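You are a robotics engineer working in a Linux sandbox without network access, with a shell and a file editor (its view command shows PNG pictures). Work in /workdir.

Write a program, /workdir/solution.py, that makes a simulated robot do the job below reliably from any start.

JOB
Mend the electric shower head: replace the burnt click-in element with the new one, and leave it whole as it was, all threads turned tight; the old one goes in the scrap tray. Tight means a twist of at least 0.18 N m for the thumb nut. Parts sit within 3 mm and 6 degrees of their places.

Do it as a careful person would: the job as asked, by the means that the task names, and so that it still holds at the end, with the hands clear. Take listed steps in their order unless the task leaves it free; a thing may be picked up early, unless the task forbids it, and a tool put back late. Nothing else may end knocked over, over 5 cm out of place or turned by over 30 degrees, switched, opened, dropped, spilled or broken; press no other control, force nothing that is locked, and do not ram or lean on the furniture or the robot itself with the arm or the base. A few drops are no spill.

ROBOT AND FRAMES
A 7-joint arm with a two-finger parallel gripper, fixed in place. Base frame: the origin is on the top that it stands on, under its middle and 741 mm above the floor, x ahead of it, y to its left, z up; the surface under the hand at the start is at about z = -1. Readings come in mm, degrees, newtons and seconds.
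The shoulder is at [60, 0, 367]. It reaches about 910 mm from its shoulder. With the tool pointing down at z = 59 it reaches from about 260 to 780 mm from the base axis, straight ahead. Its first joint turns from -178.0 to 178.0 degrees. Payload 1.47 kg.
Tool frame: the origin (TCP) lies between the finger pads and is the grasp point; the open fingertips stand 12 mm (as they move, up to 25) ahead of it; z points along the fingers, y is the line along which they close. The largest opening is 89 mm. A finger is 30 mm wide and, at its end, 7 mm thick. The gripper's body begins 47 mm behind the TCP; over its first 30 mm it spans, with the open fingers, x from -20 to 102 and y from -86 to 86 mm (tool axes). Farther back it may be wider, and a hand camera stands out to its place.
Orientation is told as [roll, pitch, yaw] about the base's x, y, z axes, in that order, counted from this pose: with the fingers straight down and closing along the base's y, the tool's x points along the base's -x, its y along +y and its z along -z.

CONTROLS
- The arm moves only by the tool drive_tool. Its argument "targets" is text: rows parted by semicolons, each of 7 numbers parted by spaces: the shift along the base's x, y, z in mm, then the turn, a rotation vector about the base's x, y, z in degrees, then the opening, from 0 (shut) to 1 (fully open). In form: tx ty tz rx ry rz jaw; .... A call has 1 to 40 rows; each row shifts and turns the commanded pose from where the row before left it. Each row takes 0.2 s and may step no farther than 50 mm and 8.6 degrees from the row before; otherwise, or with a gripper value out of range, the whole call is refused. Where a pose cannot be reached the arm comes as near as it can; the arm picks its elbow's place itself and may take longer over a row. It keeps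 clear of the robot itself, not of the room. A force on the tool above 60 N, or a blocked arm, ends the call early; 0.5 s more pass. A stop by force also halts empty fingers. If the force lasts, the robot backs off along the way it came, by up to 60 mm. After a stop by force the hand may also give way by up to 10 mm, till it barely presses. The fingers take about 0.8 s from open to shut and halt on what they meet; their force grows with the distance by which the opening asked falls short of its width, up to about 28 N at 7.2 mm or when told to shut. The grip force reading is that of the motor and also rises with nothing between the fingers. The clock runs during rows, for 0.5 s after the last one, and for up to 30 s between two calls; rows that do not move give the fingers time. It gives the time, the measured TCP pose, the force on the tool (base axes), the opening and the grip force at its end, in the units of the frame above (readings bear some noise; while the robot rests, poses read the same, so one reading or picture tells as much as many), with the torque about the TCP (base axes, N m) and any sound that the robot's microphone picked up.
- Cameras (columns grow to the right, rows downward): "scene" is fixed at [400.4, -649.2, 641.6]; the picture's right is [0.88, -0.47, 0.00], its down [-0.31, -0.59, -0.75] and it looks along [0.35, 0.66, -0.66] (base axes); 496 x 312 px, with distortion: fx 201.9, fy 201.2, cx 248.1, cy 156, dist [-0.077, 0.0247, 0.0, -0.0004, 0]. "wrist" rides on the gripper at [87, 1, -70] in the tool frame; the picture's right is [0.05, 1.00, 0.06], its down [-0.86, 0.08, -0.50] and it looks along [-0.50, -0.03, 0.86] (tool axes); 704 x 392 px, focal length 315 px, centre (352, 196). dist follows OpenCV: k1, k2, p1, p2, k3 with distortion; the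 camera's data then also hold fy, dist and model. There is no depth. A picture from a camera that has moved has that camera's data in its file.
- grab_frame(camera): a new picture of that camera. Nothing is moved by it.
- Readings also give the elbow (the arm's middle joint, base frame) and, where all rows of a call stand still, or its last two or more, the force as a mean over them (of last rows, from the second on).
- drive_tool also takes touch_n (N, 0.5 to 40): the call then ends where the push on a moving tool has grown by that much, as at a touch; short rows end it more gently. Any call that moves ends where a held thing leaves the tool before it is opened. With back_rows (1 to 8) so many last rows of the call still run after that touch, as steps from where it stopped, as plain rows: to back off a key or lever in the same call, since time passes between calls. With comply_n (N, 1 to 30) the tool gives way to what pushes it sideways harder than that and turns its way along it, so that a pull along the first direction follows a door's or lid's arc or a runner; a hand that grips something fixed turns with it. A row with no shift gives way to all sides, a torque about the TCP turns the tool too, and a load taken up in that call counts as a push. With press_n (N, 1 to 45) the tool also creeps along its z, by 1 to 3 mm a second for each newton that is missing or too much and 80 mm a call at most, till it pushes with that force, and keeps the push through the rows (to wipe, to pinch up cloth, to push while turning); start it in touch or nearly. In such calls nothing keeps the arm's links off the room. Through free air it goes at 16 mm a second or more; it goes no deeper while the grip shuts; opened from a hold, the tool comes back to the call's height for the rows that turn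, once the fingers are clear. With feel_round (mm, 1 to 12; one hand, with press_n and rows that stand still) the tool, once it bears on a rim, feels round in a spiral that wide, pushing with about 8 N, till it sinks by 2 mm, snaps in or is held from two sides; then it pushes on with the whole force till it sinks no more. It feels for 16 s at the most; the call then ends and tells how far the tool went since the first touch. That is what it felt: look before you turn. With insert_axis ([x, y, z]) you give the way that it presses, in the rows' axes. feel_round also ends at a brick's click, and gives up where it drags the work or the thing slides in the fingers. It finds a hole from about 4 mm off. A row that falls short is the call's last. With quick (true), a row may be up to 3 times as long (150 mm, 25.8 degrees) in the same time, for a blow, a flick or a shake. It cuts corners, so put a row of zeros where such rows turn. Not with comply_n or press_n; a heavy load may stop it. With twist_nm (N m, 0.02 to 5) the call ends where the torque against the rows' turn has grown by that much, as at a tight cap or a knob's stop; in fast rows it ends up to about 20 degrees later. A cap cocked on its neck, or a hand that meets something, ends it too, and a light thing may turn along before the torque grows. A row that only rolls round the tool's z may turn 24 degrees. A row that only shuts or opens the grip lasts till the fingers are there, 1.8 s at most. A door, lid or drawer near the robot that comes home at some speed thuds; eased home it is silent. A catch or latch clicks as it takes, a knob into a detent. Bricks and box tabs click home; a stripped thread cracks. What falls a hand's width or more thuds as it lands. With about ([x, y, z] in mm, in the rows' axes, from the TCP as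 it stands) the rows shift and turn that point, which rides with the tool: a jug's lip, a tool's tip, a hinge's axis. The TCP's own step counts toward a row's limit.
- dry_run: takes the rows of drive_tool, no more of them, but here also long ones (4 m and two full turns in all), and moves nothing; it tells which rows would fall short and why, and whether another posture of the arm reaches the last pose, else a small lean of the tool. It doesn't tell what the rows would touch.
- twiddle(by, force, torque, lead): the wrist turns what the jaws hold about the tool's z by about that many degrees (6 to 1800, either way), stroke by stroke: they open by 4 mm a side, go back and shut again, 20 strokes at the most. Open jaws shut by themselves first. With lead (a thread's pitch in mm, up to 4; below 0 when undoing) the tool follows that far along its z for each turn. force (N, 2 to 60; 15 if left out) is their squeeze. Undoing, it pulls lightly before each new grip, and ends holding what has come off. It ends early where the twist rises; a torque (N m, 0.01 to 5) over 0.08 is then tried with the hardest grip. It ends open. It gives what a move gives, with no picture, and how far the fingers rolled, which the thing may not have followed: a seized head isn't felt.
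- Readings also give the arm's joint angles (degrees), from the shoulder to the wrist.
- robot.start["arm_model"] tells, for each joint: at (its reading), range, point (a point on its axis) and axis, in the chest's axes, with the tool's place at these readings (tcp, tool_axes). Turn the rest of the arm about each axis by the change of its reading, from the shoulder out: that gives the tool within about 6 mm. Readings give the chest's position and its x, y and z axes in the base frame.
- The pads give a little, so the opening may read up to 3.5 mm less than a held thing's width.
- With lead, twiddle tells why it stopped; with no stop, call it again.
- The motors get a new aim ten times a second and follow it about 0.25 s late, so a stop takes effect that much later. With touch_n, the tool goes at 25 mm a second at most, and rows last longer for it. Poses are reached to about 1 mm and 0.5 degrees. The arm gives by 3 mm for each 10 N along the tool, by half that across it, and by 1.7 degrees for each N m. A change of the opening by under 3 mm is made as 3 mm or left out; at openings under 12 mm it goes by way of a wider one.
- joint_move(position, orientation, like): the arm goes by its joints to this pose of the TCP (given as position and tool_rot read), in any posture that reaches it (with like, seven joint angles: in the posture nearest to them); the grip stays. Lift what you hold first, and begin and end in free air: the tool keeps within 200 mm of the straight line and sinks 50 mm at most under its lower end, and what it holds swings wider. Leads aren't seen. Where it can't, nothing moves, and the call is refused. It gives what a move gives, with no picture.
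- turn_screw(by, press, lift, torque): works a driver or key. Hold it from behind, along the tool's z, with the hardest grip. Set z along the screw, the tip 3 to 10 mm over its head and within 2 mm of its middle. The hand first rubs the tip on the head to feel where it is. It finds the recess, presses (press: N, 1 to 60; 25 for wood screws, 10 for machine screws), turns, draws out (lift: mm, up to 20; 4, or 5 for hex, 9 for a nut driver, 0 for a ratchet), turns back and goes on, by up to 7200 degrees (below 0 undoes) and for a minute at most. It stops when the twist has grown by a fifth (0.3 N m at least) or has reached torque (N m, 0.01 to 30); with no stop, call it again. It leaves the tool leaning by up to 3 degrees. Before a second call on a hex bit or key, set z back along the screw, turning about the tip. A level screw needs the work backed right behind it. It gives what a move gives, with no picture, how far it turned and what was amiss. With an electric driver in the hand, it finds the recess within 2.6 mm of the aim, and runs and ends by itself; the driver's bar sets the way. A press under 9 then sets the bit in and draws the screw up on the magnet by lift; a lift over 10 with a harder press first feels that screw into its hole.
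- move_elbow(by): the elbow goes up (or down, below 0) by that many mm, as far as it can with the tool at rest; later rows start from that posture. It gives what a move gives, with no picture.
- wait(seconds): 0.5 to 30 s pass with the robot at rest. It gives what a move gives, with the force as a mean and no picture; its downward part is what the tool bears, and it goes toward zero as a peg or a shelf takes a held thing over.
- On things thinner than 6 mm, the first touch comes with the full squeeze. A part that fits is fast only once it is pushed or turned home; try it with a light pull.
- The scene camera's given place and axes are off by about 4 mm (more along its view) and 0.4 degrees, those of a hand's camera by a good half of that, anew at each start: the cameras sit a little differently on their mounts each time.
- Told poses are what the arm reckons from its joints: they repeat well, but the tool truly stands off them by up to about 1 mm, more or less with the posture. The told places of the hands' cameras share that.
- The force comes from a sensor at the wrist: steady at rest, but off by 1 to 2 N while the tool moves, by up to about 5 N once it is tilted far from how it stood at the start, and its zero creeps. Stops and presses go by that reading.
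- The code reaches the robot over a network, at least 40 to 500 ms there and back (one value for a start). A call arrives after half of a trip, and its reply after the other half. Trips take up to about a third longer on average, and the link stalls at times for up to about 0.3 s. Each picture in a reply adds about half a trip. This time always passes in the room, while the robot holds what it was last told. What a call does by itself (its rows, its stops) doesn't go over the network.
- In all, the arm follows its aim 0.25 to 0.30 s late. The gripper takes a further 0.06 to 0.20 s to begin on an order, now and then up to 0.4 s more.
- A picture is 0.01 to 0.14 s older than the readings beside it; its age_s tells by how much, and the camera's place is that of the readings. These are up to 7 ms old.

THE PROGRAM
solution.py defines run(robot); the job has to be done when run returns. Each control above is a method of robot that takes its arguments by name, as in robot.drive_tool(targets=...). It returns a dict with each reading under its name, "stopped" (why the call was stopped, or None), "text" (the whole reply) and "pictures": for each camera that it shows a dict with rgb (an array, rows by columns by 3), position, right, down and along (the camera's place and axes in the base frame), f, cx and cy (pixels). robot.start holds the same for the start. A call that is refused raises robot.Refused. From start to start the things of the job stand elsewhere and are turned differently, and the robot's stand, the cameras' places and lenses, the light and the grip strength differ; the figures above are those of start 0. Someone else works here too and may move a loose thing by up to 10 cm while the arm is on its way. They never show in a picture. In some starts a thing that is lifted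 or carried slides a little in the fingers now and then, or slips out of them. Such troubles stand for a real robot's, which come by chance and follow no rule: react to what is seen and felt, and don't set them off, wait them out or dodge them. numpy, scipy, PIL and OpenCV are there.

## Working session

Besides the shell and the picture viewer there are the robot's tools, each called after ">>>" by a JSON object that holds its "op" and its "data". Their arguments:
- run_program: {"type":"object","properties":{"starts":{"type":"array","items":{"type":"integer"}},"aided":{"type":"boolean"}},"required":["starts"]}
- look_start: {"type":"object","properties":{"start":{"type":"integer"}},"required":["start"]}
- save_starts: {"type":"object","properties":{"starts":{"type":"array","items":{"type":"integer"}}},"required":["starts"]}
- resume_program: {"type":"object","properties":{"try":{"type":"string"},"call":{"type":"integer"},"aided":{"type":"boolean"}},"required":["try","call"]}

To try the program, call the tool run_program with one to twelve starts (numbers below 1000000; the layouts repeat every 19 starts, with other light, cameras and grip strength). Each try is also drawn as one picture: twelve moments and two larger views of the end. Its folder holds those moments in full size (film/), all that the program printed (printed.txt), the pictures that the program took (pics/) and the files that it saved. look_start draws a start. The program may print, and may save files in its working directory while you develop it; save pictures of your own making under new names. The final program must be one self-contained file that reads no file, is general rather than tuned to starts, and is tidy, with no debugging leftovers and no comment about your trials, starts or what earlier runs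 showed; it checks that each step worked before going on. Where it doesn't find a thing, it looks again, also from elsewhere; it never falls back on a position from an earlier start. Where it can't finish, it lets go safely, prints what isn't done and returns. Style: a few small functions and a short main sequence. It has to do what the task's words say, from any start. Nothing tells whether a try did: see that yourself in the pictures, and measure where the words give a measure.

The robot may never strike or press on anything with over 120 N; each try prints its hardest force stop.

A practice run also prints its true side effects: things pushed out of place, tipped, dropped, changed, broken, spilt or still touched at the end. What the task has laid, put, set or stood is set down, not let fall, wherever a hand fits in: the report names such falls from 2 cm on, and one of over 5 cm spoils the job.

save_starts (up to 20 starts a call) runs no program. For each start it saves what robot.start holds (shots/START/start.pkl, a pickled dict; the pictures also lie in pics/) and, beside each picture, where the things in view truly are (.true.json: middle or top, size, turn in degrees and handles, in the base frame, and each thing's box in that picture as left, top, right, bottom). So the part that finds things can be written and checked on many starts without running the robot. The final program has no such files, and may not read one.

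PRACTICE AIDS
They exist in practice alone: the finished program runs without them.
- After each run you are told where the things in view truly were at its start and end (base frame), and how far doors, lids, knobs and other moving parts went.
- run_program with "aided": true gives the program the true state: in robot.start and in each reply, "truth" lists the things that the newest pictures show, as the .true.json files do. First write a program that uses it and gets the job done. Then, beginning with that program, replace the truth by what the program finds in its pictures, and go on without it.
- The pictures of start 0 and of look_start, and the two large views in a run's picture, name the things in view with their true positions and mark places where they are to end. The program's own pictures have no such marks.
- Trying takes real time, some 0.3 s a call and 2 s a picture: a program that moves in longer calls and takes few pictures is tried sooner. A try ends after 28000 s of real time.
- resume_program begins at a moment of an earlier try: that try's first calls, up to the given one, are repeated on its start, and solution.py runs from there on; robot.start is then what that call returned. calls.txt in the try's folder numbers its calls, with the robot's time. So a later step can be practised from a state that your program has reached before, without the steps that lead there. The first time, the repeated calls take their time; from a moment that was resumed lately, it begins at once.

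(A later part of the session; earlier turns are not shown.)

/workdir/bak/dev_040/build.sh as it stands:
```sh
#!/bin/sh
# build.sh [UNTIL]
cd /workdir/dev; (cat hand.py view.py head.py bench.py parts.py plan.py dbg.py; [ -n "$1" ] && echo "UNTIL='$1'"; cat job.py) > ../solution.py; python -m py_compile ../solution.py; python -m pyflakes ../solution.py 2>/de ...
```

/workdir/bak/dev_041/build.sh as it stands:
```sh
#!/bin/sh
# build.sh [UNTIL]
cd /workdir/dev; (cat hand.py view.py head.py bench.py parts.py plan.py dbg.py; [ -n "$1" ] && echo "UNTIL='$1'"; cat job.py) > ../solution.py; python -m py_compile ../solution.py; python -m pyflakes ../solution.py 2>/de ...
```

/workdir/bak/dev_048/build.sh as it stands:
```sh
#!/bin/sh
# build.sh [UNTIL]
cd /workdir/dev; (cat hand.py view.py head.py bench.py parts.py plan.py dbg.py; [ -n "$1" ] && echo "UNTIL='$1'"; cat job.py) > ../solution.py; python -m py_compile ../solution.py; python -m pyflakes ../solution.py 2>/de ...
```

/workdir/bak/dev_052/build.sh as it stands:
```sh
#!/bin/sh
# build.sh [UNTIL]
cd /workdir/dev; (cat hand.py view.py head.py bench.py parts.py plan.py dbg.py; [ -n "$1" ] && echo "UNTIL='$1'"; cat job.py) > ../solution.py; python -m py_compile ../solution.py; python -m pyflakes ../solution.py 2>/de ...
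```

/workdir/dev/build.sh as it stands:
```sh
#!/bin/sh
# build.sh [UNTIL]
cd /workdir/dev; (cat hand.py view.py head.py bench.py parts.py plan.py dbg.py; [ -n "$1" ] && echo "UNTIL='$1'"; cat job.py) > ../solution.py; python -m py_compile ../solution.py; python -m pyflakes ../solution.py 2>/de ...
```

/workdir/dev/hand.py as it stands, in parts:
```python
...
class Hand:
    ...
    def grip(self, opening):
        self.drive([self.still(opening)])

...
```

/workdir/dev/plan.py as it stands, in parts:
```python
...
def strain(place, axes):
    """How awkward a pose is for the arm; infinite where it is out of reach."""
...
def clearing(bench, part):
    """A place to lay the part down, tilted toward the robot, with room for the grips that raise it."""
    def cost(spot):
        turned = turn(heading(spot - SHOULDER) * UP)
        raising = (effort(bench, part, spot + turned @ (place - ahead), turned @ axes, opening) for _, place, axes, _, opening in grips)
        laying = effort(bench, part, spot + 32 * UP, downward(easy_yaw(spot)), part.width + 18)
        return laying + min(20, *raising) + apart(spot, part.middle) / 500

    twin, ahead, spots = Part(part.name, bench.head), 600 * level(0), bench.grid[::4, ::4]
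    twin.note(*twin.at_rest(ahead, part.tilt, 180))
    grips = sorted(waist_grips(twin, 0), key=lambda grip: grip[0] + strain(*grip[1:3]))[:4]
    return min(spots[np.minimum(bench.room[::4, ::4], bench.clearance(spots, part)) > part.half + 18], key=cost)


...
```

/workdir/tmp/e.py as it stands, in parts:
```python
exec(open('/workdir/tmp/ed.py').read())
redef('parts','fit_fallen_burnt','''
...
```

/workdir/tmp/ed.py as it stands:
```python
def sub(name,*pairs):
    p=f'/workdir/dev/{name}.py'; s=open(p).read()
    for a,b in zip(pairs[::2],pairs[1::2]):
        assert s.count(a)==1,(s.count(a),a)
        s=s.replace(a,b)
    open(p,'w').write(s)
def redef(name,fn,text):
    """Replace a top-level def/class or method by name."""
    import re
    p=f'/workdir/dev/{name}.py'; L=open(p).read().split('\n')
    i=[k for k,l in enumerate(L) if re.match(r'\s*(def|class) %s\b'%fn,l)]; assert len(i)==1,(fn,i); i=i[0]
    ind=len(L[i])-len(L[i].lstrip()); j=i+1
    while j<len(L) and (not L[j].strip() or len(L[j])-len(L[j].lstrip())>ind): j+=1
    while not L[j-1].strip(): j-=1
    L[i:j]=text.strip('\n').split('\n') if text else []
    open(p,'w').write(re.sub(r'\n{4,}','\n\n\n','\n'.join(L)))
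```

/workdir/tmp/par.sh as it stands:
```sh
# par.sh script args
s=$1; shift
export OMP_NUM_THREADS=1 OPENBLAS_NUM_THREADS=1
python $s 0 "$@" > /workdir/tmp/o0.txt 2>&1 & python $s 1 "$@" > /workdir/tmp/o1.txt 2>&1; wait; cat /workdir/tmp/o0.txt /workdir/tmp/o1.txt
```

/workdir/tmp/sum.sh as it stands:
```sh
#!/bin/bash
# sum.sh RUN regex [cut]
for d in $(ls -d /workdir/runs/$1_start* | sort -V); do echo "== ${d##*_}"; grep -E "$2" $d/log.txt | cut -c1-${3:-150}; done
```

```bash
cd /workdir && python - <<'E'
exec(open('/workdir/tmp/ed.py').read())
sub('plan',"key=lambda grip: grip[0] + strain(*grip[1:3]))[:4]","key=lambda grip: grip[0] + strain(*grip[1:3]))[:8]")
E
sh tmp/par.sh tmp/t62.py
```

```text
Still running in the background as job /tmp/bash_jobs.1000/8104e24b77c4 (pid 16541).
```

```bash
cat /tmp/bash_jobs.1000/8104e24b77c4/stdout /tmp/bash_jobs.1000/8104e24b77c4/stderr
```

```text
7 [('chamber', 665, 5.9, 0), ('new ele', 658, 5.4, 0), ('spacer', 654, 11.3, 0), ('restric', 649, 8.7, 90)]
9 [('chamber', 656, 8.6, 0), ('new ele', 620, 5.7, 0), ('spacer', 641, 9.5, 0), ('restric', 642, 8.6, 90)]
11 [('chamber', 466, 7.3, 0), ('new ele', 645, 5.1, 0), ('spacer', 645, 9.7, 0), ('restric', 635, 8.6, 90)]
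13 [('chamber', 707, 5.5, 0), ('new ele', 684, 5.7, 0), ('spacer', 534, 10.2, 0), ('restric', 684, 8.1, 90)]
15 [('chamber', 378, 5.8, 0), ('new ele', 676, 3.7, 0), ('spacer', 673, 7.8, 0), ('restric', 665, 6.2, 90)]
17 [('chamber', 653, 7.6, 0), ('new ele', 657, 6.4, 0), ('spacer', 489, 10.7, 0), ('restric', 657, 8.1, 90)]
0 [('chamber', 480, 7.9, 0), ('new ele', 543, 6.0, 0), ('spacer', 672, 9.8, 0), ('restric', 619, 8.2, 90)]
2 [('chamber', 650, 8.3, 0), ('new ele', 701, 4.5, 0), ('spacer', 542, 7.9, 0), ('restric', 542, 6.8, 90)]
4 [('chamber', 425, 5.5, 0), ('new ele', 659, 4.8, 0), ('spacer', 659, 10.2, 0), ('restric', 659, 8.3, 90)]
6 [('chamber', 654, 5.7, 0), ('new ele', 660, 5.0, 0), ('spacer', 667, 8.4, 0), ('restric', 660, 7.0, 90)]
8 [('chamber', 651, 9.7, 0), ('new ele', 668, 6.3, 0), ('spacer', 659, 10.4, 0), ('restric', 654, 8.6, 90)]
10 [('chamber', 459, 7.8, 0), ('new ele', 658, 6.3, 0), ('spacer', 654, 11.4, 0), ('restric', 629, 9.7, 90)]
12 [('chamber', 650, 8.8, 0), ('new ele', 634, 7.6, 0), ('spacer', 658, 12.2, 0), ('restric', 654, 10.5, 90)]
14 [('chamber', 650, 9.4, 0), ('new ele', 675, 6.0, 0), ('spacer', 658, 10.1, 0), ('restric', 667, 8.3, 90)]
16 [('chamber', 661, 4.9, 0), ('new ele', 641, 3.3, 0), ('spacer', 650, 8.1, 0), ('restric', 605, 6.1, 90)]
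18 [('chamber', 678, 6.8, 0), ('new ele', 659, 5.1, 0), ('spacer', 659, 9.4, 0), ('restric', 659, 7.9, 90)]
1 [('chamber', 653, 7.7, 0), ('new ele', 651, 6.0, 0), ('spacer', 656, 10.1, 0), ('restric', 643, 8.1, 90)]
3 [('chamber', 383, 2.5, 0), ('new ele', 567, 2.7, 94), ('spacer', 572, 6.2, 0), ('restric', 490, 5.3, 90)]
5 [('chamber', 648, 8.3, 0), ('new ele', 641, 5.3, 0), ('spacer', 655, 8.6, 0), ('restric', 635, 7.4, 90)]
```

```bash
cd /workdir && python - <<'E'
exec(open('/workdir/tmp/ed.py').read())
sub('plan',"key=lambda grip: grip[0] + strain(*grip[1:3]))[:8]","key=lambda grip: grip[0] + strain(*grip[1:3]))[:4]")
E
sh dev/build.sh
```

```text
1581 ../solution.py
```

>>> {"op": "run_program", "data": {"starts": [133,134,135,136,137,138,139,140,141,142,143,144], "aided": true}}

```text
start 133: the program ran to its end; ended at 1199 s after 597 calls; force stops 0; side effects: none; picture: runs/053_start133/film.png
truly, at the start (base frame, mm): spray plate middle [458.0, 193.0, 113.0], turned 14.0 degrees; new element middle [574.0, -5.0, 12.0], turned -66.0 degrees; thumb nut middle [475.0, 124.0, 108.0], turned 142.0 degrees; thumb nut middle [518.0, 274.0, 108.0], turned 14.0 degrees; thumb nut middle [367.0, 237.0, 108.0], turned -135.0 degrees; scrap tray top [270.0, 131.0, 3.0], turned 17.0 degrees; scrap tray middle [270.0, 131.0, 14.0], turned 17.0 degrees
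truly, at the end (base frame, mm): spray plate middle [457.0, 193.0, 112.0], turned 14.0 degrees; thumb nut middle [475.0, 124.0, 108.0], turned 105.0 degrees; thumb nut middle [518.0, 274.0, 108.0], turned -164.0 degrees; thumb nut middle [367.0, 237.0, 108.0], turned 157.0 degrees; burnt click-in element middle [272.0, 131.0, 28.0], turned -1.0 degrees; scrap tray top [270.0, 131.0, 3.0], turned 17.0 degrees; scrap tray middle [270.0, 131.0, 14.0], turned 17.0 degrees; leaflet middle [485.0, 507.0, 129.0], turned 20.0 degrees

start 134: the program ran to its end; ended at 1249 s after 635 calls; force stops 0; side effects: none; picture: runs/053_start134/film.png
truly, at the start (base frame, mm): spray plate middle [457.0, 274.0, 109.0], turned 14.0 degrees; new element middle [576.0, 229.0, 5.0], turned 19.0 degrees; thumb nut middle [476.0, 202.0, 106.0], turned 97.0 degrees; thumb nut middle [520.0, 359.0, 107.0], turned 83.0 degrees; thumb nut middle [362.0, 319.0, 104.0], turned 14.0 degrees; scrap tray top [290.0, 219.0, -5.0], turned 95.0 degrees; scrap tray middle [290.0, 219.0, 5.0], turned 95.0 degrees
truly, at the end (base frame, mm): spray plate middle [457.0, 273.0, 109.0], turned 14.0 degrees; thumb nut middle [476.0, 202.0, 104.0], turned 106.0 degrees; thumb nut middle [520.0, 359.0, 104.0], turned -164.0 degrees; thumb nut middle [362.0, 319.0, 104.0], turned 139.0 degrees; burnt click-in element middle [291.0, 220.0, 22.0], turned 75.0 degrees; scrap tray top [290.0, 219.0, -5.0], turned 95.0 degrees; leaflet middle [297.0, 505.0, 119.0], turned 15.0 degrees; scrap tray middle [290.0, 219.0, 5.0], turned 95.0 degrees

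start 135: the program ran to its end; ended at 1320 s after 610 calls; force stops 0; side effects: none; picture: runs/053_start135/film.png
truly, at the start (base frame, mm): spray plate middle [426.0, 252.0, 115.0], turned 9.0 degrees; new element middle [603.0, 305.0, 6.0], turned 29.0 degrees; thumb nut middle [438.0, 175.0, 112.0], turned -84.0 degrees; thumb nut middle [499.0, 335.0, 111.0], turned -31.0 degrees; thumb nut middle [329.0, 308.0, 110.0], turned 9.0 degrees; scrap tray top [266.0, 329.0, -4.0], turned -2.0 degrees; scrap tray middle [266.0, 329.0, 7.0], turned -2.0 degrees
truly, at the end (base frame, mm): spray plate middle [426.0, 252.0, 115.0], turned 9.0 degrees; thumb nut middle [438.0, 175.0, 110.0], turned -8.0 degrees; thumb nut middle [499.0, 335.0, 110.0], turned -153.0 degrees; thumb nut middle [329.0, 308.0, 110.0], turned 117.0 degrees; burnt click-in element middle [265.0, 332.0, 24.0], turned 90.0 degrees; scrap tray top [266.0, 329.0, -4.0], turned -2.0 degrees; scrap tray middle [266.0, 329.0, 7.0], turned -2.0 degrees; leaflet middle [362.0, 584.0, 128.0], turned 2.0 degrees

start 136: the program ran to its end; ended at 1377 s after 648 calls; force stops 0; side effects: none; picture: runs/053_start136/film.png
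truly, at the start (base frame, mm): spray plate middle [199.0, -395.0, 111.0], turned -87.0 degrees; new element middle [185.0, -529.0, 5.0], turned 147.0 degrees; thumb nut middle [124.0, -399.0, 105.0], turned -87.0 degrees; thumb nut middle [272.0, -473.0, 105.0], turned -87.0 degrees; thumb nut middle [262.0, -308.0, 107.0], turned -65.0 degrees; scrap tray top [206.0, -120.0, -5.0], turned -79.0 degrees
truly, at the end (base frame, mm): spray plate middle [199.0, -395.0, 111.0], turned -87.0 degrees; thumb nut middle [124.0, -399.0, 105.0], turned -48.0 degrees; thumb nut middle [272.0, -473.0, 105.0], turned 12.0 degrees; thumb nut middle [262.0, -308.0, 105.0], turned -91.0 degrees; burnt click-in element middle [212.0, -144.0, 22.0], turned -45.0 degrees; leaflet middle [493.0, -436.0, 131.0], turned -99.0 degrees; scrap tray middle [206.0, -120.0, 5.0], turned -79.0 degrees

start 137: the program ran to its end; ended at 677 s after 312 calls; force stops 0; side effects: none; picture: runs/053_start137/film.png
truly, at the start (base frame, mm): spray plate middle [452.0, -238.0, 121.0], turned 170.0 degrees; new element middle [247.0, -161.0, 13.0], turned 120.0 degrees; thumb nut middle [466.0, -162.0, 117.0], turned 180.0 degrees; thumb nut middle [357.0, -292.0, 117.0], turned -178.0 degrees; thumb nut middle [523.0, -322.0, 116.0], turned 170.0 degrees; scrap tray top [680.0, -212.0, 3.0], turned -164.0 degrees; leaflet middle [429.0, -561.0, 136.0], turned 176.0 degrees
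truly, at the end (base frame, mm): heating chamber middle [450.0, -258.0, 72.0], turned 170.0 degrees; strainer disc middle [465.0, -208.0, 76.0], turned 166.0 degrees; flow restrictor middle [256.0, -367.0, 9.0], turned -180.0 degrees; spray plate middle [396.0, 4.0, 21.0], turned -165.0 degrees; new element middle [580.0, -100.0, 27.0], turned 43.0 degrees; thumb nut middle [579.0, 3.0, 10.0], turned -156.0 degrees; thumb nut middle [289.0, -188.0, 10.0], turned 117.0 degrees; thumb nut middle [654.0, -31.0, 10.0], turned 68.0 degrees; scrap tray top [680.0, -212.0, 3.0], turned -164.0 degrees

start 138: the program ran to its end; ended at 1069 s after 548 calls; force stops 0; side effects: none; picture: runs/053_start138/film.png
truly, at the start (base frame, mm): spray plate middle [518.0, -40.0, 104.0], turned -11.0 degrees; new element middle [657.0, -59.0, 4.0], turned 66.0 degrees; thumb nut middle [504.0, -109.0, 100.0], turned -17.0 degrees; thumb nut middle [606.0, 8.0, 99.0], turned -11.0 degrees; thumb nut middle [454.0, 37.0, 100.0], turned -127.0 degrees; scrap tray top [308.0, 33.0, -5.0], turned 27.0 degrees; scrap tray middle [308.0, 33.0, 6.0], turned 27.0 degrees; leaflet middle [531.0, 269.0, 115.0], turned -7.0 degrees
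truly, at the end (base frame, mm): spray plate middle [518.0, -40.0, 104.0], turned -11.0 degrees; thumb nut middle [504.0, -109.0, 99.0], turned 156.0 degrees; thumb nut middle [606.0, 8.0, 99.0], turned 33.0 degrees; thumb nut middle [454.0, 37.0, 99.0], turned 45.0 degrees; burnt click-in element middle [309.0, 33.0, 20.0], turned 0.0 degrees; scrap tray top [308.0, 33.0, -5.0], turned 27.0 degrees; leaflet middle [531.0, 269.0, 115.0], turned -7.0 degrees; scrap tray middle [308.0, 33.0, 6.0], turned 27.0 degrees

start 139: the program ran to its end; ended at 1219 s after 561 calls; force stops 0; side effects: none; picture: runs/053_start139/film.png
truly, at the start (base frame, mm): spray plate middle [469.0, -106.0, 114.0], turned -30.0 degrees; new element middle [622.0, -231.0, 10.0], turned -15.0 degrees; thumb nut middle [432.0, -170.0, 110.0], turned 30.0 degrees; thumb nut middle [574.0, -88.0, 110.0], turned -48.0 degrees; thumb nut middle [432.0, -7.0, 109.0], turned -30.0 degrees; scrap tray top [352.0, 72.0, 0.0], turned -130.0 degrees; leaflet middle [631.0, 134.0, 133.0], turned -31.0 degrees; scrap tray middle [352.0, 72.0, 11.0], turned -130.0 degrees
truly, at the end (base frame, mm): spray plate middle [469.0, -105.0, 114.0], turned -30.0 degrees; thumb nut middle [432.0, -170.0, 109.0], turned 157.0 degrees; thumb nut middle [574.0, -88.0, 109.0], turned 85.0 degrees; thumb nut middle [432.0, -7.0, 109.0], turned -31.0 degrees; burnt click-in element middle [352.0, 74.0, 27.0], turned -14.0 degrees; scrap tray top [352.0, 72.0, 0.0], turned -130.0 degrees; scrap tray middle [352.0, 72.0, 11.0], turned -130.0 degrees; leaflet middle [631.0, 134.0, 133.0], turned -31.0 degrees

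start 140: the program ran to its end; ended at 1220 s after 584 calls; force stops 0; side effects: none; picture: runs/053_start140/film.png
truly, at the start (base frame, mm): spray plate middle [594.0, 172.0, 118.0], turned 0.0 degrees; new element middle [813.0, 332.0, 11.0], turned -37.0 degrees; thumb nut middle [593.0, 96.0, 114.0], turned -120.0 degrees; thumb nut middle [678.0, 241.0, 113.0], turned -132.0 degrees; thumb nut middle [510.0, 242.0, 114.0], turned -15.0 degrees; scrap tray top [369.0, 166.0, 1.0], turned -158.0 degrees; scrap tray middle [369.0, 166.0, 11.0], turned -158.0 degrees; leaflet middle [504.0, 488.0, 140.0], turned -2.0 degrees
truly, at the end (base frame, mm): spray plate middle [593.0, 172.0, 118.0], turned 0.0 degrees; thumb nut middle [593.0, 96.0, 113.0], turned -122.0 degrees; thumb nut middle [678.0, 241.0, 113.0], turned 80.0 degrees; thumb nut middle [510.0, 242.0, 113.0], turned -149.0 degrees; burnt click-in element middle [369.0, 166.0, 28.0], turned 16.0 degrees; scrap tray top [369.0, 166.0, 1.0], turned -158.0 degrees; leaflet middle [504.0, 488.0, 140.0], turned -2.0 degrees; scrap tray middle [369.0, 166.0, 11.0], turned -158.0 degrees

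start 141: the program ran to its end; ended at 1440 s after 616 calls; force stops 0; side effects: none; picture: runs/053_start141/film.png
truly, at the start (base frame, mm): spray plate middle [432.0, -79.0, 116.0], turned -35.0 degrees; new element middle [486.0, -166.0, 7.0], turned 36.0 degrees; thumb nut middle [388.0, -144.0, 112.0], turned 14.0 degrees; thumb nut middle [544.0, -70.0, 112.0], turned 7.0 degrees; thumb nut middle [402.0, 28.0, 112.0], turned -162.0 degrees; scrap tray top [245.0, 37.0, -3.0], turned 151.0 degrees; leaflet middle [596.0, 175.0, 130.0], turned -47.0 degrees; scrap tray middle [245.0, 37.0, 8.0], turned 151.0 degrees
truly, at the end (base frame, mm): spray plate middle [433.0, -79.0, 116.0], turned -34.0 degrees; thumb nut middle [388.0, -144.0, 111.0], turned 4.0 degrees; thumb nut middle [544.0, -70.0, 111.0], turned 12.0 degrees; thumb nut middle [402.0, 28.0, 111.0], turned 72.0 degrees; burnt click-in element middle [267.0, 25.0, 25.0], turned 15.0 degrees; scrap tray top [245.0, 37.0, -3.0], turned 151.0 degrees; leaflet middle [596.0, 175.0, 130.0], turned -47.0 degrees; scrap tray middle [245.0, 37.0, 8.0], turned 151.0 degrees

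start 142: the program ran to its end; ended at 1345 s after 633 calls; force stops 0; side effects: none; picture: runs/053_start142/film.png
truly, at the start (base frame, mm): spray plate middle [523.0, 69.0, 110.0], turned -12.0 degrees; new element middle [707.0, 178.0, 11.0], turned 53.0 degrees; thumb nut middle [509.0, 1.0, 106.0], turned 26.0 degrees; thumb nut middle [610.0, 116.0, 106.0], turned -63.0 degrees; thumb nut middle [460.0, 146.0, 105.0], turned -12.0 degrees; scrap tray top [345.0, 117.0, 2.0], turned -2.0 degrees
truly, at the end (base frame, mm): spray plate middle [522.0, 69.0, 110.0], turned -12.0 degrees; thumb nut middle [509.0, 1.0, 105.0], turned 96.0 degrees; thumb nut middle [610.0, 116.0, 105.0], turned 10.0 degrees; thumb nut middle [460.0, 146.0, 105.0], turned 177.0 degrees; burnt click-in element middle [347.0, 117.0, 27.0], turned 31.0 degrees; scrap tray top [345.0, 117.0, 2.0], turned -2.0 degrees; scrap tray middle [345.0, 117.0, 13.0], turned -2.0 degrees; leaflet middle [570.0, 385.0, 139.0], turned -9.0 degrees

start 143: the program ran to its end; ended at 1428 s after 647 calls; force stops 0; side effects: none; picture: runs/053_start143/film.png
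truly, at the start (base frame, mm): spray plate middle [575.0, 106.0, 119.0], turned -5.0 degrees; new element middle [860.0, 126.0, 14.0], turned -135.0 degrees; thumb nut middle [569.0, 31.0, 114.0], turned -5.0 degrees; thumb nut middle [663.0, 168.0, 114.0], turned -5.0 degrees; thumb nut middle [498.0, 181.0, 116.0], turned -93.0 degrees; scrap tray top [385.0, 214.0, 4.0], turned 51.0 degrees; scrap tray middle [385.0, 214.0, 15.0], turned 51.0 degrees
truly, at the end (base frame, mm): spray plate middle [576.0, 106.0, 119.0], turned -5.0 degrees; thumb nut middle [569.0, 31.0, 114.0], turned 164.0 degrees; thumb nut middle [663.0, 168.0, 114.0], turned 171.0 degrees; thumb nut middle [498.0, 181.0, 114.0], turned 80.0 degrees; burnt click-in element middle [388.0, 215.0, 31.0], turned 15.0 degrees; scrap tray top [385.0, 214.0, 4.0], turned 51.0 degrees; scrap tray middle [385.0, 214.0, 15.0], turned 51.0 degrees; leaflet middle [701.0, 419.0, 123.0], turned 0.0 degrees

start 144: the program ran to its end; ended at 1246 s after 624 calls; force stops 0; side effects: none; picture: runs/053_start144/film.png
truly, at the start (base frame, mm): spray plate middle [433.0, 69.0, 111.0], turned -15.0 degrees; new element middle [467.0, -40.0, 11.0], turned 148.0 degrees; thumb nut middle [415.0, 1.0, 106.0], turned -15.0 degrees; thumb nut middle [523.0, 111.0, 106.0], turned -15.0 degrees; thumb nut middle [374.0, 150.0, 107.0], turned -153.0 degrees; scrap tray top [202.0, 208.0, 2.0], turned -1.0 degrees; leaflet middle [436.0, 424.0, 140.0], turned -18.0 degrees
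truly, at the end (base frame, mm): spray plate middle [433.0, 69.0, 111.0], turned -14.0 degrees; thumb nut middle [415.0, 1.0, 106.0], turned 78.0 degrees; thumb nut middle [523.0, 111.0, 106.0], turned 58.0 degrees; thumb nut middle [374.0, 150.0, 106.0], turned -146.0 degrees; burnt click-in element middle [203.0, 211.0, 27.0], turned -15.0 degrees; scrap tray top [202.0, 208.0, 2.0], turned -1.0 degrees; scrap tray middle [202.0, 208.0, 13.0], turned -1.0 degrees; leaflet middle [436.0, 424.0, 140.0], turned -18.0 degrees
```

```bash
cd /workdir; tmp/sum.sh 053 "Trying|Stopped|mended|^wide|Error" 100 | uniq -c; grep -n "STEP out strainer" runs/053_start137/log.txt; awk '/STEP out strainer/{f=1} f' runs/053_start137/log.txt | cut -c1-220 | head -60
```

```text
      1 == start133
      1 The shower head is mended.
      1 == start134
      1 The shower head is mended.
      1 == start135
      1 The shower head is mended.
      1 == start136
      1 Trying again: the new element has moved
      1 Trying again: the new element did not click in
      1 The shower head is mended.
      1 == start137
      1 Trying again: the part slipped out of the fingers
      1 wide strainer 0.64 [ 471.97 -190.7     5.82]
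      1 wide strainer 0.59 [ 440.06 -183.45    5.82]
      1 wide strainer 0.32 [ 474.21 -199.63   70.29]
      1 wide strainer 0.72 [ 494.39 -194.85    5.82]
      1 wide strainer 0.09 [ 439.49 -182.62    5.82]
      1 wide strainer 0.78 [ 514.61 -181.67    5.82]
      1 wide strainer 0.28 [ 477.37 -201.04   70.29]
      1 wide strainer 0.41 [ 492.85 -212.45   70.29]
      1 wide strainer 0.0 [ 659.21 -519.85   70.29]
      1 wide strainer 0.23 [ 400.72 -214.52   70.29]
      1 wide strainer 0.0 [ 531.85 -467.25   70.29]
      1 wide strainer 0.09 [ 316.97 -332.81   70.29]
      1 Stopped: the strainer could not be brought to its place. Not done: open the head, scrap the burnt el
      1 == start138
      1 The shower head is mended.
      1 == start139
      1 The shower head is mended.
      1 == start140
      1 The shower head is mended.
      1 == start141
      1 The shower head is mended.
      1 == start142
      1 The shower head is mended.
      1 == start143
      1 Trying again: the part slipped out of the fingers
      1 The shower head is mended.
      1 == start144
      1 Trying again: the part slipped out of the fingers
      1 Trying again: the chamber does not sit right
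      1 The shower head is mended.
240:STEP out strainer 492.4
STEP out strainer 492.4
  m t 494.2 n 3  p 256.3 -365.3 180.0 d -0.6 0.6 -0.6 tw 38 ln 0 F -0.4 -0.2 0.4 Tz 0.01 w 49.9 j -50 4 -12 140 1 37 -39  
  m t 496.0 n 0 JUMP=0.7/2 p 449.4 -257.6 180.6 d 0.2 0.5 0.0 tw 0 ln 0 F -0.6 0.4 0.1 Tz 0.0 w 49.9 j -32 12 -2 128 0 39 0  
  m t 497.5 n 1  p 449.4 -258.3 155.5 d 0.2 -0.0 0.0 tw 0 ln 0 F -0.8 -0.4 0.3 Tz 0.0 w 59.2 j -32 16 -2 129 1 36 -1  
  m t 499.5 n 6 touch=4 p 449.2 -257.9 126.9 d 0.0 0.4 -0.6 tw 0 ln 0 F -0.4 0.2 0.4 Tz 0.01 w 59.2 j -32 19 -2 129 1 32 -1  
  m t 500.5 n 1 touch=4 p 449.3 -258.0 127.2 d 0.1 0.3 -0.3 tw 0 ln 0 F -0.5 0.1 0.4 Tz 0.01 w 59.2 j -32 19 -2 129 1 32 -1  
  m t 502.4 n 1  p 449.3 -258.0 127.2 d 0.1 0.3 -0.3 tw 0 ln 0 F -0.3 0.1 0.4 Tz 0.0 w 37.8 j -32 19 -2 129 1 32 -1  
  m t 503.4 n 1  p 448.9 -258.2 130.5 d -0.3 -0.0 -0.3 tw 0 ln 0 F -0.6 0.0 -0.1 Tz 0.0 w 37.8 j -32 19 -2 129 1 32 -1  
  m t 504.3 n 1  p 449.0 -258.2 135.2 d -0.2 -0.1 -0.1 tw 0 ln 0 F -0.5 0.0 -0.4 Tz 0.01 w 37.8 j -32 18 -2 129 1 33 -1  
  m t 505.5 n 2 touch=30 p 449.3 -258.3 143.2 d 0.1 -0.2 0.1 tw 0 ln 0 F -0.5 0.0 -0.3 Tz 0.0 w 37.8 j -32 17 -2 129 1 34 -1  
  m t 514.3 n 40  p 449.1 -258.0 143.1 d -0.1 0.1 -0.0 tw 0 ln 0 F -0.4 -0.1 0.1 Tz 0.01 w 37.1 j -31 17 -2 129 1 34 -1  
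  m t 523.1 n 40  p 449.4 -258.1 143.2 d 0.2 0.0 0.1 tw 0 ln 0 F -0.2 0.2 -0.2 Tz 0.01 w 37.1 j -34 17 0 129 0 34 0  
  m t 531.9 n 40  p 448.8 -258.1 143.0 d -0.4 0.0 -0.1 tw 0 ln 0 F -0.7 0.0 -0.3 Tz 0.0 w 37.1 j -33 17 0 129 0 34 0  
  m t 540.6 n 40  p 449.4 -257.6 142.8 d 0.2 0.5 -0.3 tw -0 ln 0 F -0.9 0.4 0.1 Tz 0.01 w 37.1 j -33 17 -1 129 0 34 0  
  m t 549.4 n 40  p 449.0 -257.8 143.2 d -0.2 0.3 0.1 tw 0 ln 0 F -0.4 0.3 -0.1 Tz 0.01 w 37.1 j -32 17 -1 129 1 34 0  
  m t 558.2 n 40  p 449.5 -257.9 142.8 d 0.3 0.2 -0.3 tw 0 ln 0 F -1.0 0.2 0.0 Tz 0.0 w 37.1 j -32 17 -2 129 1 34 -1  
  m t 561.9 n 19 touch=30 p 449.5 -258.4 202.9 d 0.0 0.0 0.0 tw 0 ln 0 F -0.7 0.2 0.3 Tz 0.0 w 0.0 j -32 10 -2 127 0 43 0 stopped in row 16: the held thing left the tool; the commanded pose is now the measured one 
  m t 563.1 n 1  p 449.4 -258.3 202.6 d -0.1 0.1 -0.3 tw 0 ln 0 F -0.8 0.3 0.2 Tz 0.0 w 16.0 j -32 10 -2 127 0 43 0  
Trying again: the part slipped out of the fingers
  m t 566.5 n 0 JUMP=0.3/0 p 458.3 -232.2 219.0 d 0.2 -0.1 -0.2 tw -113 ln 8 F -0.5 -0.1 0.0 Tz 0.01 w 16.0 j -11 9 -17 124 -6 50 120  
  m t 568.2 n 1  p 458.2 -232.2 218.9 d 0.1 -0.1 -0.3 tw -114 ln 8 F -0.4 -0.1 0.2 Tz 0.0 w 89.0 j -11 9 -17 124 -6 50 120  
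  m t 572.0 n 0 JUMP=0.4/15 p 421.4 -259.0 218.9 d -0.1 -0.1 -0.3 tw 2 ln 8 F -0.5 0.2 0.2 Tz 0.01 w 89.0 j -21 0 -15 139 0 33 -2  
  m t 575.7 n 0 JUMP=0.3/1 p 459.1 -283.8 219.1 d -0.0 0.2 -0.1 tw 112 ln 8 F -0.7 0.0 0.1 Tz 0.0 w 89.0 j -53 14 15 118 5 52 -118  
SEEN 31 strainer 0.77 [ 473.84 -182.82   28.01] tilt 42 way 51 from last 79.4 err [  8.84  25.18 -47.99] yaw 166.0 tilt 98
  m t 582.2 n 0 JUMP=0.8/4 p 419.8 -257.3 198.1 d 0.0 0.6 -0.3 tw 2 ln 10 F -0.6 -0.1 0.5 Tz 0.02 w 89.0 j -40 2 5 142 0 26 -2  
rough 0.82 [ 467.01 -178.96    5.82]
  m t 584.8 n 0 JUMP=0.5/0 p 556.5 -155.9 158.1 d 0.3 -0.1 -0.3 tw 44 ln 25 F -0.5 -0.2 0.0 Tz 0.02 w 89.0 j -11 37 -1 93 -16 71 -30  
  m t 588.5 n 0 JUMP=0.4/5 p 428.2 -203.5 178.0 d -0.2 -0.2 -0.1 tw -95 ln 8 F -0.7 0.3 0.5 Tz -0.01 w 89.0 j -14 6 -18 138 16 37 79  
fits {0: 0.553}
SEEN 34 strainer 0.55 [ 489.72 -162.25    5.82] tilt 0 way 0 from last 104.2 err [ 24.72  45.75 -70.18] yaw 166.0 tilt 98
  m t 591.6 n 0 JUMP=0.6/0 p 376.3 -242.2 332.2 d 0.1 -0.2 0.4 tw 4 ln 26 F -0.6 -0.1 0.0 Tz 0.04 w 89.0 j -36 -31 -2 155 2 30 -6  
wide strainer 0.64 [ 471.97 -190.7     5.82]
  m t 593.9 n 0 JUMP=0.3/2 p 469.5 -217.8 245.0 d 0.1 0.1 -0.1 tw 24 ln 9 F -1.1 0.2 0.3 Tz 0.03 w 89.0 j -31 3 6 129 -12 45 -13  
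  m t 595.8 n 0 JUMP=0.7/0 p 562.1 -169.1 158.1 d 0.5 0.1 -0.3 tw 44 ln 25 F -0.6 0.0 0.4 Tz 0.04 w 89.0 j -12 38 -1 90 -15 72 -30  
rough 0.87 [ 367.3  -260.48   70.29]
  m t 597.3 n 1  p 561.1 -169.1 168.0 d -0.5 0.1 -0.4 tw 44 ln 25 F -0.4 0.7 0.3 Tz 0.05 w 89.0 j -12 37 -1 90 -15 73 -30  
  m t 601.0 n 0 JUMP=0.3/1 p 351.3 -200.8 186.7 d -0.1 0.2 0.1 tw -56 ln 26 F 0.0 0.0 0.7 Tz -0.01 w 89.0 j -32 -11 5 158 -50 29 106  
  m t 604.6 n 0 JUMP=0.7/1 p 398.0 -307.0 189.7 d 0.6 0.0 0.1 tw 2 ln 25 F -0.7 -0.3 -0.2 Tz -0.03 w 89.0 j -41 27 -1 103 0 75 -2  
fits {0: 0.033}
SEEN 38 strainer 0.03 [ 390.01 -237.78   70.29] tilt 0 way 0 from last 63.0 err [-74.99 -29.78  -5.71] yaw 166.0 tilt 98
  m t 606.5 n 0 JUMP=1.2/1 p 450.4 -292.1 259.9 d 0.3 0.6 -0.6 tw 3 ln 1 F -0.4 0.4 0.4 Tz 0.0 w 89.0 j -38 7 2 120 0 52 -3  
  m t 608.0 n 0 JUMP=0.8/4 p 502.9 -271.1 332.3 d 0.2 0.2 0.5 tw 3 ln 26 F -0.4 -0.1 0.6 Tz 0.02 w 89.0 j -35 -6 4 133 4 27 -6  
wide strainer 0.59 [ 440.06 -183.45    5.82]
  m t 610.5 n 0 JUMP=0.7/0 p 469.8 -136.9 124.5 d -0.2 -0.1 -0.5 tw 93 ln 25 F -0.9 0.5 0.2 Tz 0.06 w 89.0 j -14 18 4 132 -42 40 -49  
rough 0.64 [ 405.2  -321.27   70.29]
  m t 612.2 n 1  p 469.9 -136.4 165.8 d -0.1 0.4 0.8 tw 93 ln 25 F -1.0 0.4 0.4 Tz 0.06 w 89.0 j -14 12 5 133 -38 45 -54  
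  m t 615.0 n 0 JUMP=0.7/4 p 387.9 -336.1 200.5 d -0.3 0.1 0.5 tw -47 ln 8 F -0.5 0.1 0.7 Tz 0.0 w 89.0 j -39 14 -10 121 10 51 38  
  m t 617.8 n 0 JUMP=0.7/1 p 460.4 -330.5 189.5 d 0.5 0.2 -0.1 tw 47 ln 25 F -0.7 0.2 0.0 Tz 0.03 w 89.0 j -34 33 2 94 -17 74 -32  
fits {0: 0.075}
SEEN 42 strainer 0.07 [ 427.91 -298.57   70.29] tilt 0 way 0 from last 45.6 err [-37.09 -90.57  -5.71] yaw 166.0 tilt 98
  m t 620.1 n 0 JUMP=0.6/2 p 439.2 -224.5 260.8 d -0.1 0.5 0.1 tw 26 ln 9 F -0.1 0.7 0.3 Tz 0.0 w 89.0 j -32 -3 4 133 -11 46 -15  
  m t 621.8 n 0 JUMP=0.4/0 p 397.0 -135.1 331.5 d -0.2 -0.3 -0.1 tw 4 ln 26 F -0.6 0.3 -0.2 Tz 0.0 w 89.0 j -21 -40 -2 160 2 34 -7  
wide strainer 0.32 [ 474.21 -199.63   70.29]
REFUSED
  m t 624.8 n 5  p 278.8 -234.0 340.6 d -0.4 -0.4 0.5 tw 5 ln 20 F -0.3 0.2 0.7 Tz 0.0 w 89.0 j -23 -51 -23 159 -23 52 13  
wide strainer 0.72 [ 494.39 -194.85    5.82]
  m t 628.6 n 0 JUMP=1.3/0 p 539.1 -193.8 179.0 d -0.7 -0.3 0.7 tw 48 ln 8 F -0.8 0.4 0.2 Tz 0.02 w 89.0 j -23 24 3 110 -9 52 -40  
rough 0.77 [ 356.57 -265.38    5.82]
  m t 631.9 n 0 JUMP=1.7/3 p 273.0 -307.3 169.4 d 0.0 0.0 0.0 tw -87 ln 25 F -0.7 -0.2 0.1 Tz -0.01 w 89.0 j -48 4 -18 142 36 47 47  
  m t 632.9 n 1  p 275.0 -305.7 158.1 d 0.8 0.8 -0.4 tw -87 ln 25 F -0.3 0.1 0.2 Tz 0.0 w 89.0 j -48 6 -18 142 38 45 46  
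```

View /workdir/runs/053_start137/film.png

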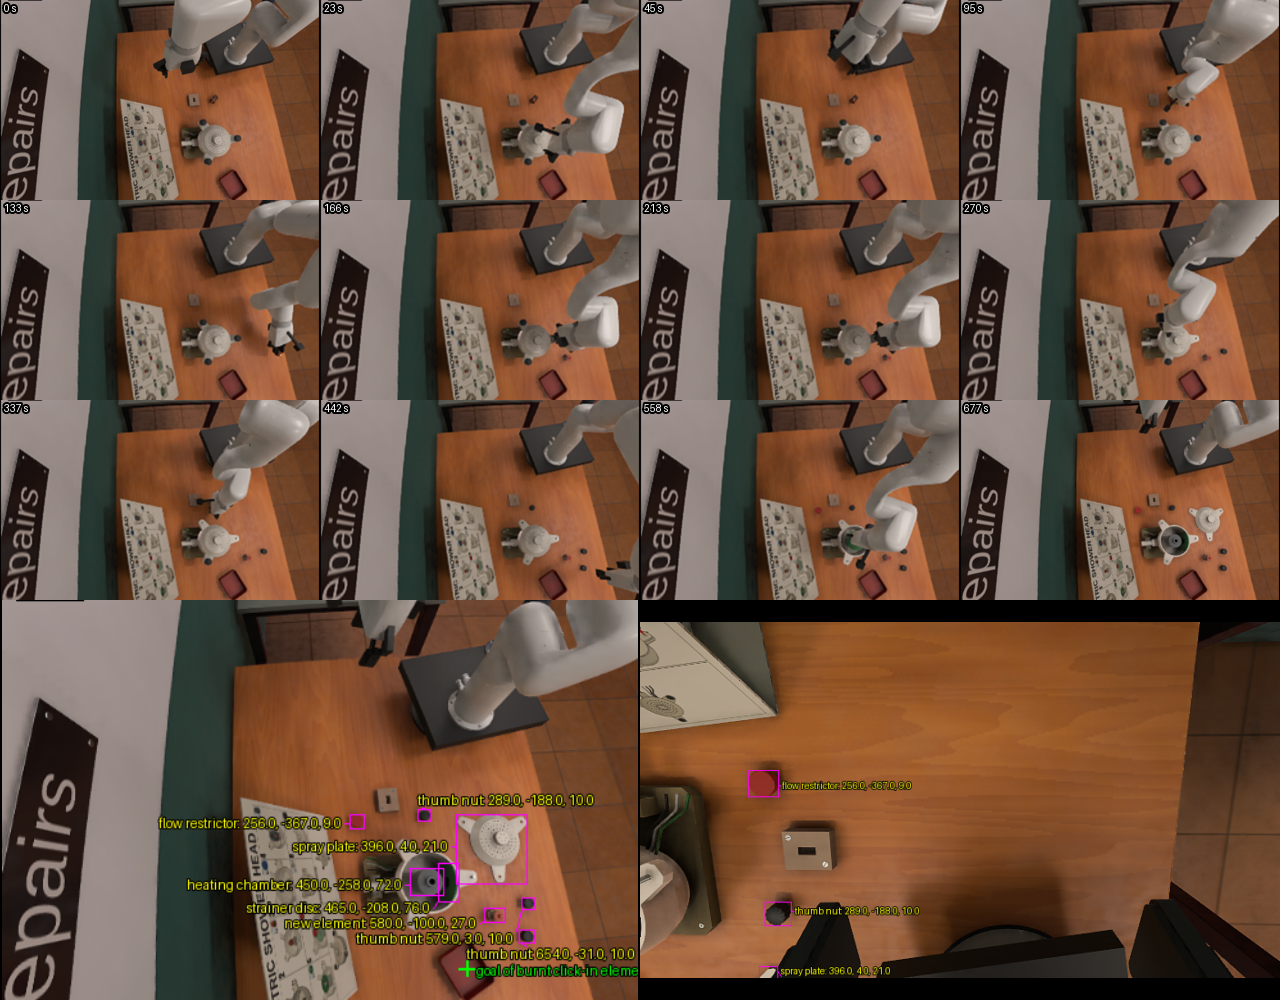

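```bash
cd /workdir && grep -n -B14 -A3 "has moved" runs/053_start136/log.txt | cut -c1-170; echo ......; grep -n -B30 -A6 "did not click" runs/053_start136/log.txt | cut -c1-190
```

```text
28-  m t 78.5 n 0 JUMP=0.9/2 p 178.6 -528.9 157.5 d -0.2 0.6 0.1 tw 0 ln 10 F 0.5 -0.1 -0.5 Tz -0.02 w 88.4 j -76 22 -2 121 2 27 -2  
29-  m t 80.5 n 2  p 178.9 -529.8 117.3 d 0.0 -0.1 -0.1 tw 1 ln 10 F 0.6 -0.1 -0.5 Tz -0.03 w 88.4 j -76 28 -2 121 3 21 -3  
30-rough 0.82 [ 184.46 -528.9     5.09]
31-  m t 86.3 n 0 JUMP=0.5/2 p 120.1 -526.9 96.9 d -0.1 0.0 -0.4 tw -93 ln 25 F -0.5 0.3 -0.8 Tz -0.04 w 88.4 j -98 35 8 111 32 41 60  
32-fits {0: 0.428, 94: 0.872, 32: 0.563}
33-SEEN 16 new element 0.87 [ 184.46 -528.9     5.09] tilt 94 way 147 from last 0.0 err [-0.54  0.1   0.09] yaw 147.0 tilt 94
34-STEP stand 86.3
35-  m t 93.0 n 0 JUMP=0.6/0 p 179.2 -529.2 117.5 d 0.2 0.4 0.1 tw 1 ln 10 F 0.9 -0.1 -0.3 Tz -0.03 w 88.4 j -77 28 0 122 0 20 -1  
36-SEEN 17 new element 0.83 [ 184.46 -528.9     5.09] tilt 94 way 147 from last 0.0 err [-0.54  0.1   0.09] yaw 147.0 tilt 94
37-grip cost new element 8.35
38-  m t 96.4 n 2  p 179.1 -529.4 162.2 d 0.1 0.2 -0.5 tw 1 ln 10 F 0.7 -0.1 -0.4 Tz -0.03 w 88.4 j -77 22 0 122 0 27 -1  
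39-  m t 98.9 n 0 JUMP=0.2/1 p 174.1 -528.1 162.8 d -0.1 0.1 0.1 tw -135 ln 37 F 0.4 0.7 -2.3 Tz -0.1 w 88.4 j -78 21 -5 125 77 30 62  
40-  m t 100.3 n 3  p 173.7 -528.6 73.2 d -0.5 -0.3 0.5 tw -135 ln 38 F 0.3 0.5 -2.4 Tz -0.08 w 43.2 j -80 35 -3 120 93 30 44  
41-SEEN 18 new element 0.00 [ 176.46 -528.9     5.09] tilt 94 way 147 from last 8.0 err [ 70.46 -25.9   -0.91] yaw -105.0 tilt 95
42:Trying again: the new element has moved
43-  m t 102.3 n 3  p 174.2 -527.8 152.8 d 0.1 0.5 0.0 tw -135 ln 38 F 0.2 0.4 -2.5 Tz -0.06 w 43.2 j -78 22 -6 125 80 31 59  
44-  m t 104.9 n 0 JUMP=0.6/2 p 178.9 -530.2 153.1 d 0.0 -0.4 0.3 tw 1 ln 10 F 0.6 0.0 -0.6 Tz -0.03 w 43.2 j -76 23 -2 121 2 26 -2  
45-  m t 106.4 n 1  p 179.1 -529.6 117.3 d 0.2 0.1 -0.1 tw 1 ln 10 F 0.7 -0.2 -0.6 Tz -0.04 w 88.7 j -76 28 -1 121 2 21 -2  
......
333-  m t 700.1 n 7 press=5 p 219.8 -393.5 74.6 d 0.0 0.0 1.4 tw -33 ln 0 F 0.1 -0.3 3.7 Tz -0.04 w 24.1 j -80 23 11 138 -13 20 43  
334-  m t 702.2 n 17 press=5,twist=0.05 p 219.4 -393.4 74.7 d 0.0 0.0 0.0 tw -29 ln 0 F 0.0 -0.4 2.2 Tz -0.03 w 24.5 j -82 23 12 138 -13 20 39 TWIST 7: 
335-  m t 704.4 n 7 press=5 p 219.6 -394.0 74.5 d 0.0 0.0 1.5 tw -32 ln 0 F -0.4 0.2 5.8 Tz -0.04 w 24.5 j -81 23 11 138 -13 20 42  
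336-  m t 706.6 n 17 press=5,twist=0.05 p 219.3 -393.4 74.7 d 0.0 0.0 0.0 tw -29 ln 0 F -0.1 -0.2 2.4 Tz -0.04 w 24.5 j -81 23 12 138 -13 20 39 TWIST 8: 
337-  m t 708.8 n 7 press=5 p 219.8 -394.1 74.7 d 0.0 0.0 1.6 tw -32 ln 0 F -0.7 0.7 6.4 Tz -0.04 w 24.5 j -80 23 11 138 -13 20 41  
338-  m t 710.9 n 17 press=5,twist=0.05 p 219.2 -393.3 74.7 d 0.0 0.0 0.0 tw -29 ln 0 F 0.1 -0.6 2.0 Tz -0.03 w 24.5 j -81 23 11 138 -13 20 38 TWIST 7: 
339-  m t 713.1 n 7 press=5 p 219.7 -393.9 74.5 d 0.0 0.0 1.5 tw -31 ln 0 F -0.1 -0.1 5.6 Tz -0.03 w 24.5 j -80 23 11 138 -12 20 41  
340-  m t 715.2 n 17 press=5,twist=0.05 p 219.3 -393.3 74.5 d 0.0 0.0 0.0 tw -28 ln 1 F -0.2 -0.8 2.1 Tz -0.03 w 24.5 j -80 23 11 138 -13 19 38 TWIST 7: 
341-  m t 717.4 n 7 press=5 p 219.6 -394.0 74.3 d 0.0 0.0 1.5 tw -31 ln 0 F -0.5 0.8 6.3 Tz -0.02 w 24.5 j -80 23 10 138 -12 20 40  
342-  m t 719.5 n 17 press=5,twist=0.05 p 219.2 -392.9 74.7 d 0.0 0.0 0.0 tw -28 ln 1 F -0.2 -0.7 1.8 Tz -0.04 w 24.5 j -80 23 11 138 -13 19 38 TWIST 7: 
343-  m t 721.7 n 7 press=5 p 219.5 -393.9 74.7 d 0.0 0.0 1.5 tw -31 ln 1 F -0.7 0.6 6.3 Tz -0.03 w 24.5 j -80 23 10 138 -12 19 40  
344-  m t 723.7 n 17 press=5,twist=0.05 p 219.1 -393.2 74.6 d 0.0 0.0 0.0 tw -28 ln 1 F -0.2 -1.0 2.0 Tz -0.05 w 24.5 j -80 23 10 138 -13 19 37 TWIST 7: 
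345-  m t 725.9 n 7 press=5 p 219.5 -393.8 74.5 d 0.0 0.0 1.5 tw -31 ln 1 F -0.6 0.5 6.4 Tz -0.03 w 24.5 j -79 23 10 138 -12 19 40  
346-  m t 728.0 n 17 press=5,twist=0.05 p 219.3 -393.2 74.7 d 0.0 0.0 0.0 tw -27 ln 1 F -0.1 -1.1 2.1 Tz -0.03 w 24.5 j -80 23 10 138 -13 19 37 TWIST 7: 
347-  m t 730.2 n 7 press=5 p 219.5 -393.7 74.6 d 0.0 0.0 1.5 tw -30 ln 1 F -0.8 0.4 6.3 Tz -0.03 w 24.5 j -79 23 9 138 -12 19 39  
348-  m t 732.4 n 17 press=5,twist=0.05 p 219.3 -393.2 74.7 d 0.0 0.0 0.0 tw -27 ln 1 F -0.2 -0.8 2.1 Tz -0.04 w 24.5 j -80 23 10 138 -12 19 36 TWIST 7: 
349-  m t 734.5 n 7 press=5 p 219.3 -393.5 74.6 d 0.0 0.0 1.3 tw -30 ln 1 F 0.0 -0.5 3.8 Tz -0.04 w 24.5 j -79 23 9 138 -12 19 38  
350-  m t 736.6 n 17 press=5,twist=0.05 p 219.4 -393.6 74.6 d 0.0 0.0 0.0 tw -27 ln 1 F -0.1 -0.3 2.1 Tz -0.03 w 24.5 j -79 23 10 138 -12 19 36 TWIST 7: 
351-  m t 738.8 n 7 press=5 p 219.6 -394.1 74.5 d 0.0 0.0 1.6 tw -29 ln 1 F -1.0 1.5 6.5 Tz -0.03 w 24.5 j -79 23 9 138 -11 19 38  
352-  m t 740.9 n 17 press=5,twist=0.05 p 219.4 -393.4 74.6 d 0.0 0.0 0.0 tw -26 ln 1 F -0.2 -0.7 2.0 Tz -0.04 w 24.5 j -79 23 10 138 -12 19 35 TWIST 7: 
353-  m t 743.1 n 7 press=5 p 219.3 -393.7 74.5 d 0.0 0.0 1.3 tw -29 ln 1 F -0.2 -0.4 3.8 Tz -0.04 w 24.5 j -78 23 9 138 -11 19 37  
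354-  m t 745.3 n 17 press=5,twist=0.05 p 219.4 -393.3 74.6 d 0.0 0.0 0.0 tw -25 ln 1 F -0.4 -0.9 1.7 Tz -0.04 w 24.5 j -79 23 9 138 -12 19 34 TWIST 8: 
355-  m t 747.5 n 7 press=5 p 219.4 -393.6 74.5 d 0.0 0.0 1.4 tw -28 ln 1 F -0.1 -0.5 3.7 Tz -0.04 w 24.5 j -78 23 9 138 -11 19 37  
356-  m t 749.6 n 17 press=5,twist=0.05 p 219.4 -393.8 74.5 d 0.0 0.0 0.0 tw -25 ln 0 F -0.5 -0.3 2.0 Tz -0.04 w 24.5 j -79 23 9 138 -12 19 34 TWIST 7: 
357-  m t 751.8 n 7 press=5 p 219.7 -394.2 74.4 d 0.0 0.0 1.4 tw -28 ln 1 F -0.7 0.6 4.3 Tz -0.04 w 24.5 j -78 23 9 138 -11 20 36  
358-  m t 753.9 n 17 press=5,twist=0.05 p 219.3 -393.5 74.6 d 0.0 0.0 0.0 tw -25 ln 1 F 0.0 -0.8 1.7 Tz -0.03 w 24.5 j -78 23 9 138 -11 19 33 TWIST 7: 
359-  m t 756.1 n 7 press=5 p 219.3 -393.9 74.6 d 0.0 0.0 1.4 tw -28 ln 1 F 0.1 -0.6 3.8 Tz -0.04 w 24.5 j -78 23 8 138 -10 19 36  
360-  m t 757.1 n 1  p 219.2 -393.6 74.6 d -0.1 0.3 0.2 tw -28 ln 0 F -0.3 -0.3 1.7 Tz -0.04 w 24.5 j -78 23 8 138 -10 19 36  
361-  m t 758.1 n 1  p 219.3 -393.9 74.7 d 0.0 0.0 -0.0 tw -28 ln 1 F -0.2 -0.4 1.4 Tz -0.04 w 24.5 j -78 23 8 138 -10 19 36  
362-  m t 759.9 n 5  p 219.0 -393.3 99.4 d -0.3 0.6 -0.3 tw -28 ln 1 F -0.2 -0.3 0.7 Tz -0.03 w 24.5 j -78 18 10 139 -8 23 34  
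363:Trying again: the new element did not click in
364-drop cost new element 2.4
365-  m t 766.0 n 24  p 12.9 -445.7 51.5 d 0.6 -0.2 0.0 tw -15 ln 0 F -0.7 -0.2 1.0 Tz -0.03 w 24.5 j -96 29 0 132 0 20 14  
366-  m t 769.1 n 19 touch=1.5 p 12.3 -445.9 38.0 d -0.2 -0.3 0.0 tw -15 ln 0 F -0.2 -0.3 1.5 Tz -0.04 w 24.5 j -96 32 0 131 1 18 14 TOUCH 12 
367-  m t 770.4 n 10 touch=1.5 p 12.2 -446.1 38.0 d -0.3 -0.5 0.0 tw -15 ln 0 F -0.3 -0.3 1.4 Tz -0.05 w 24.5 j -96 32 0 131 1 18 14 TOUCH 2: 
368-set down new element 2.5
369-  m t 771.8 n 1  p 11.7 -445.4 38.1 d -0.8 0.2 0.1 tw -15 ln 0 F -0.3 -0.4 1.2 Tz -0.04 w 40.5 j -96 32 0 131 1 18 14  
```

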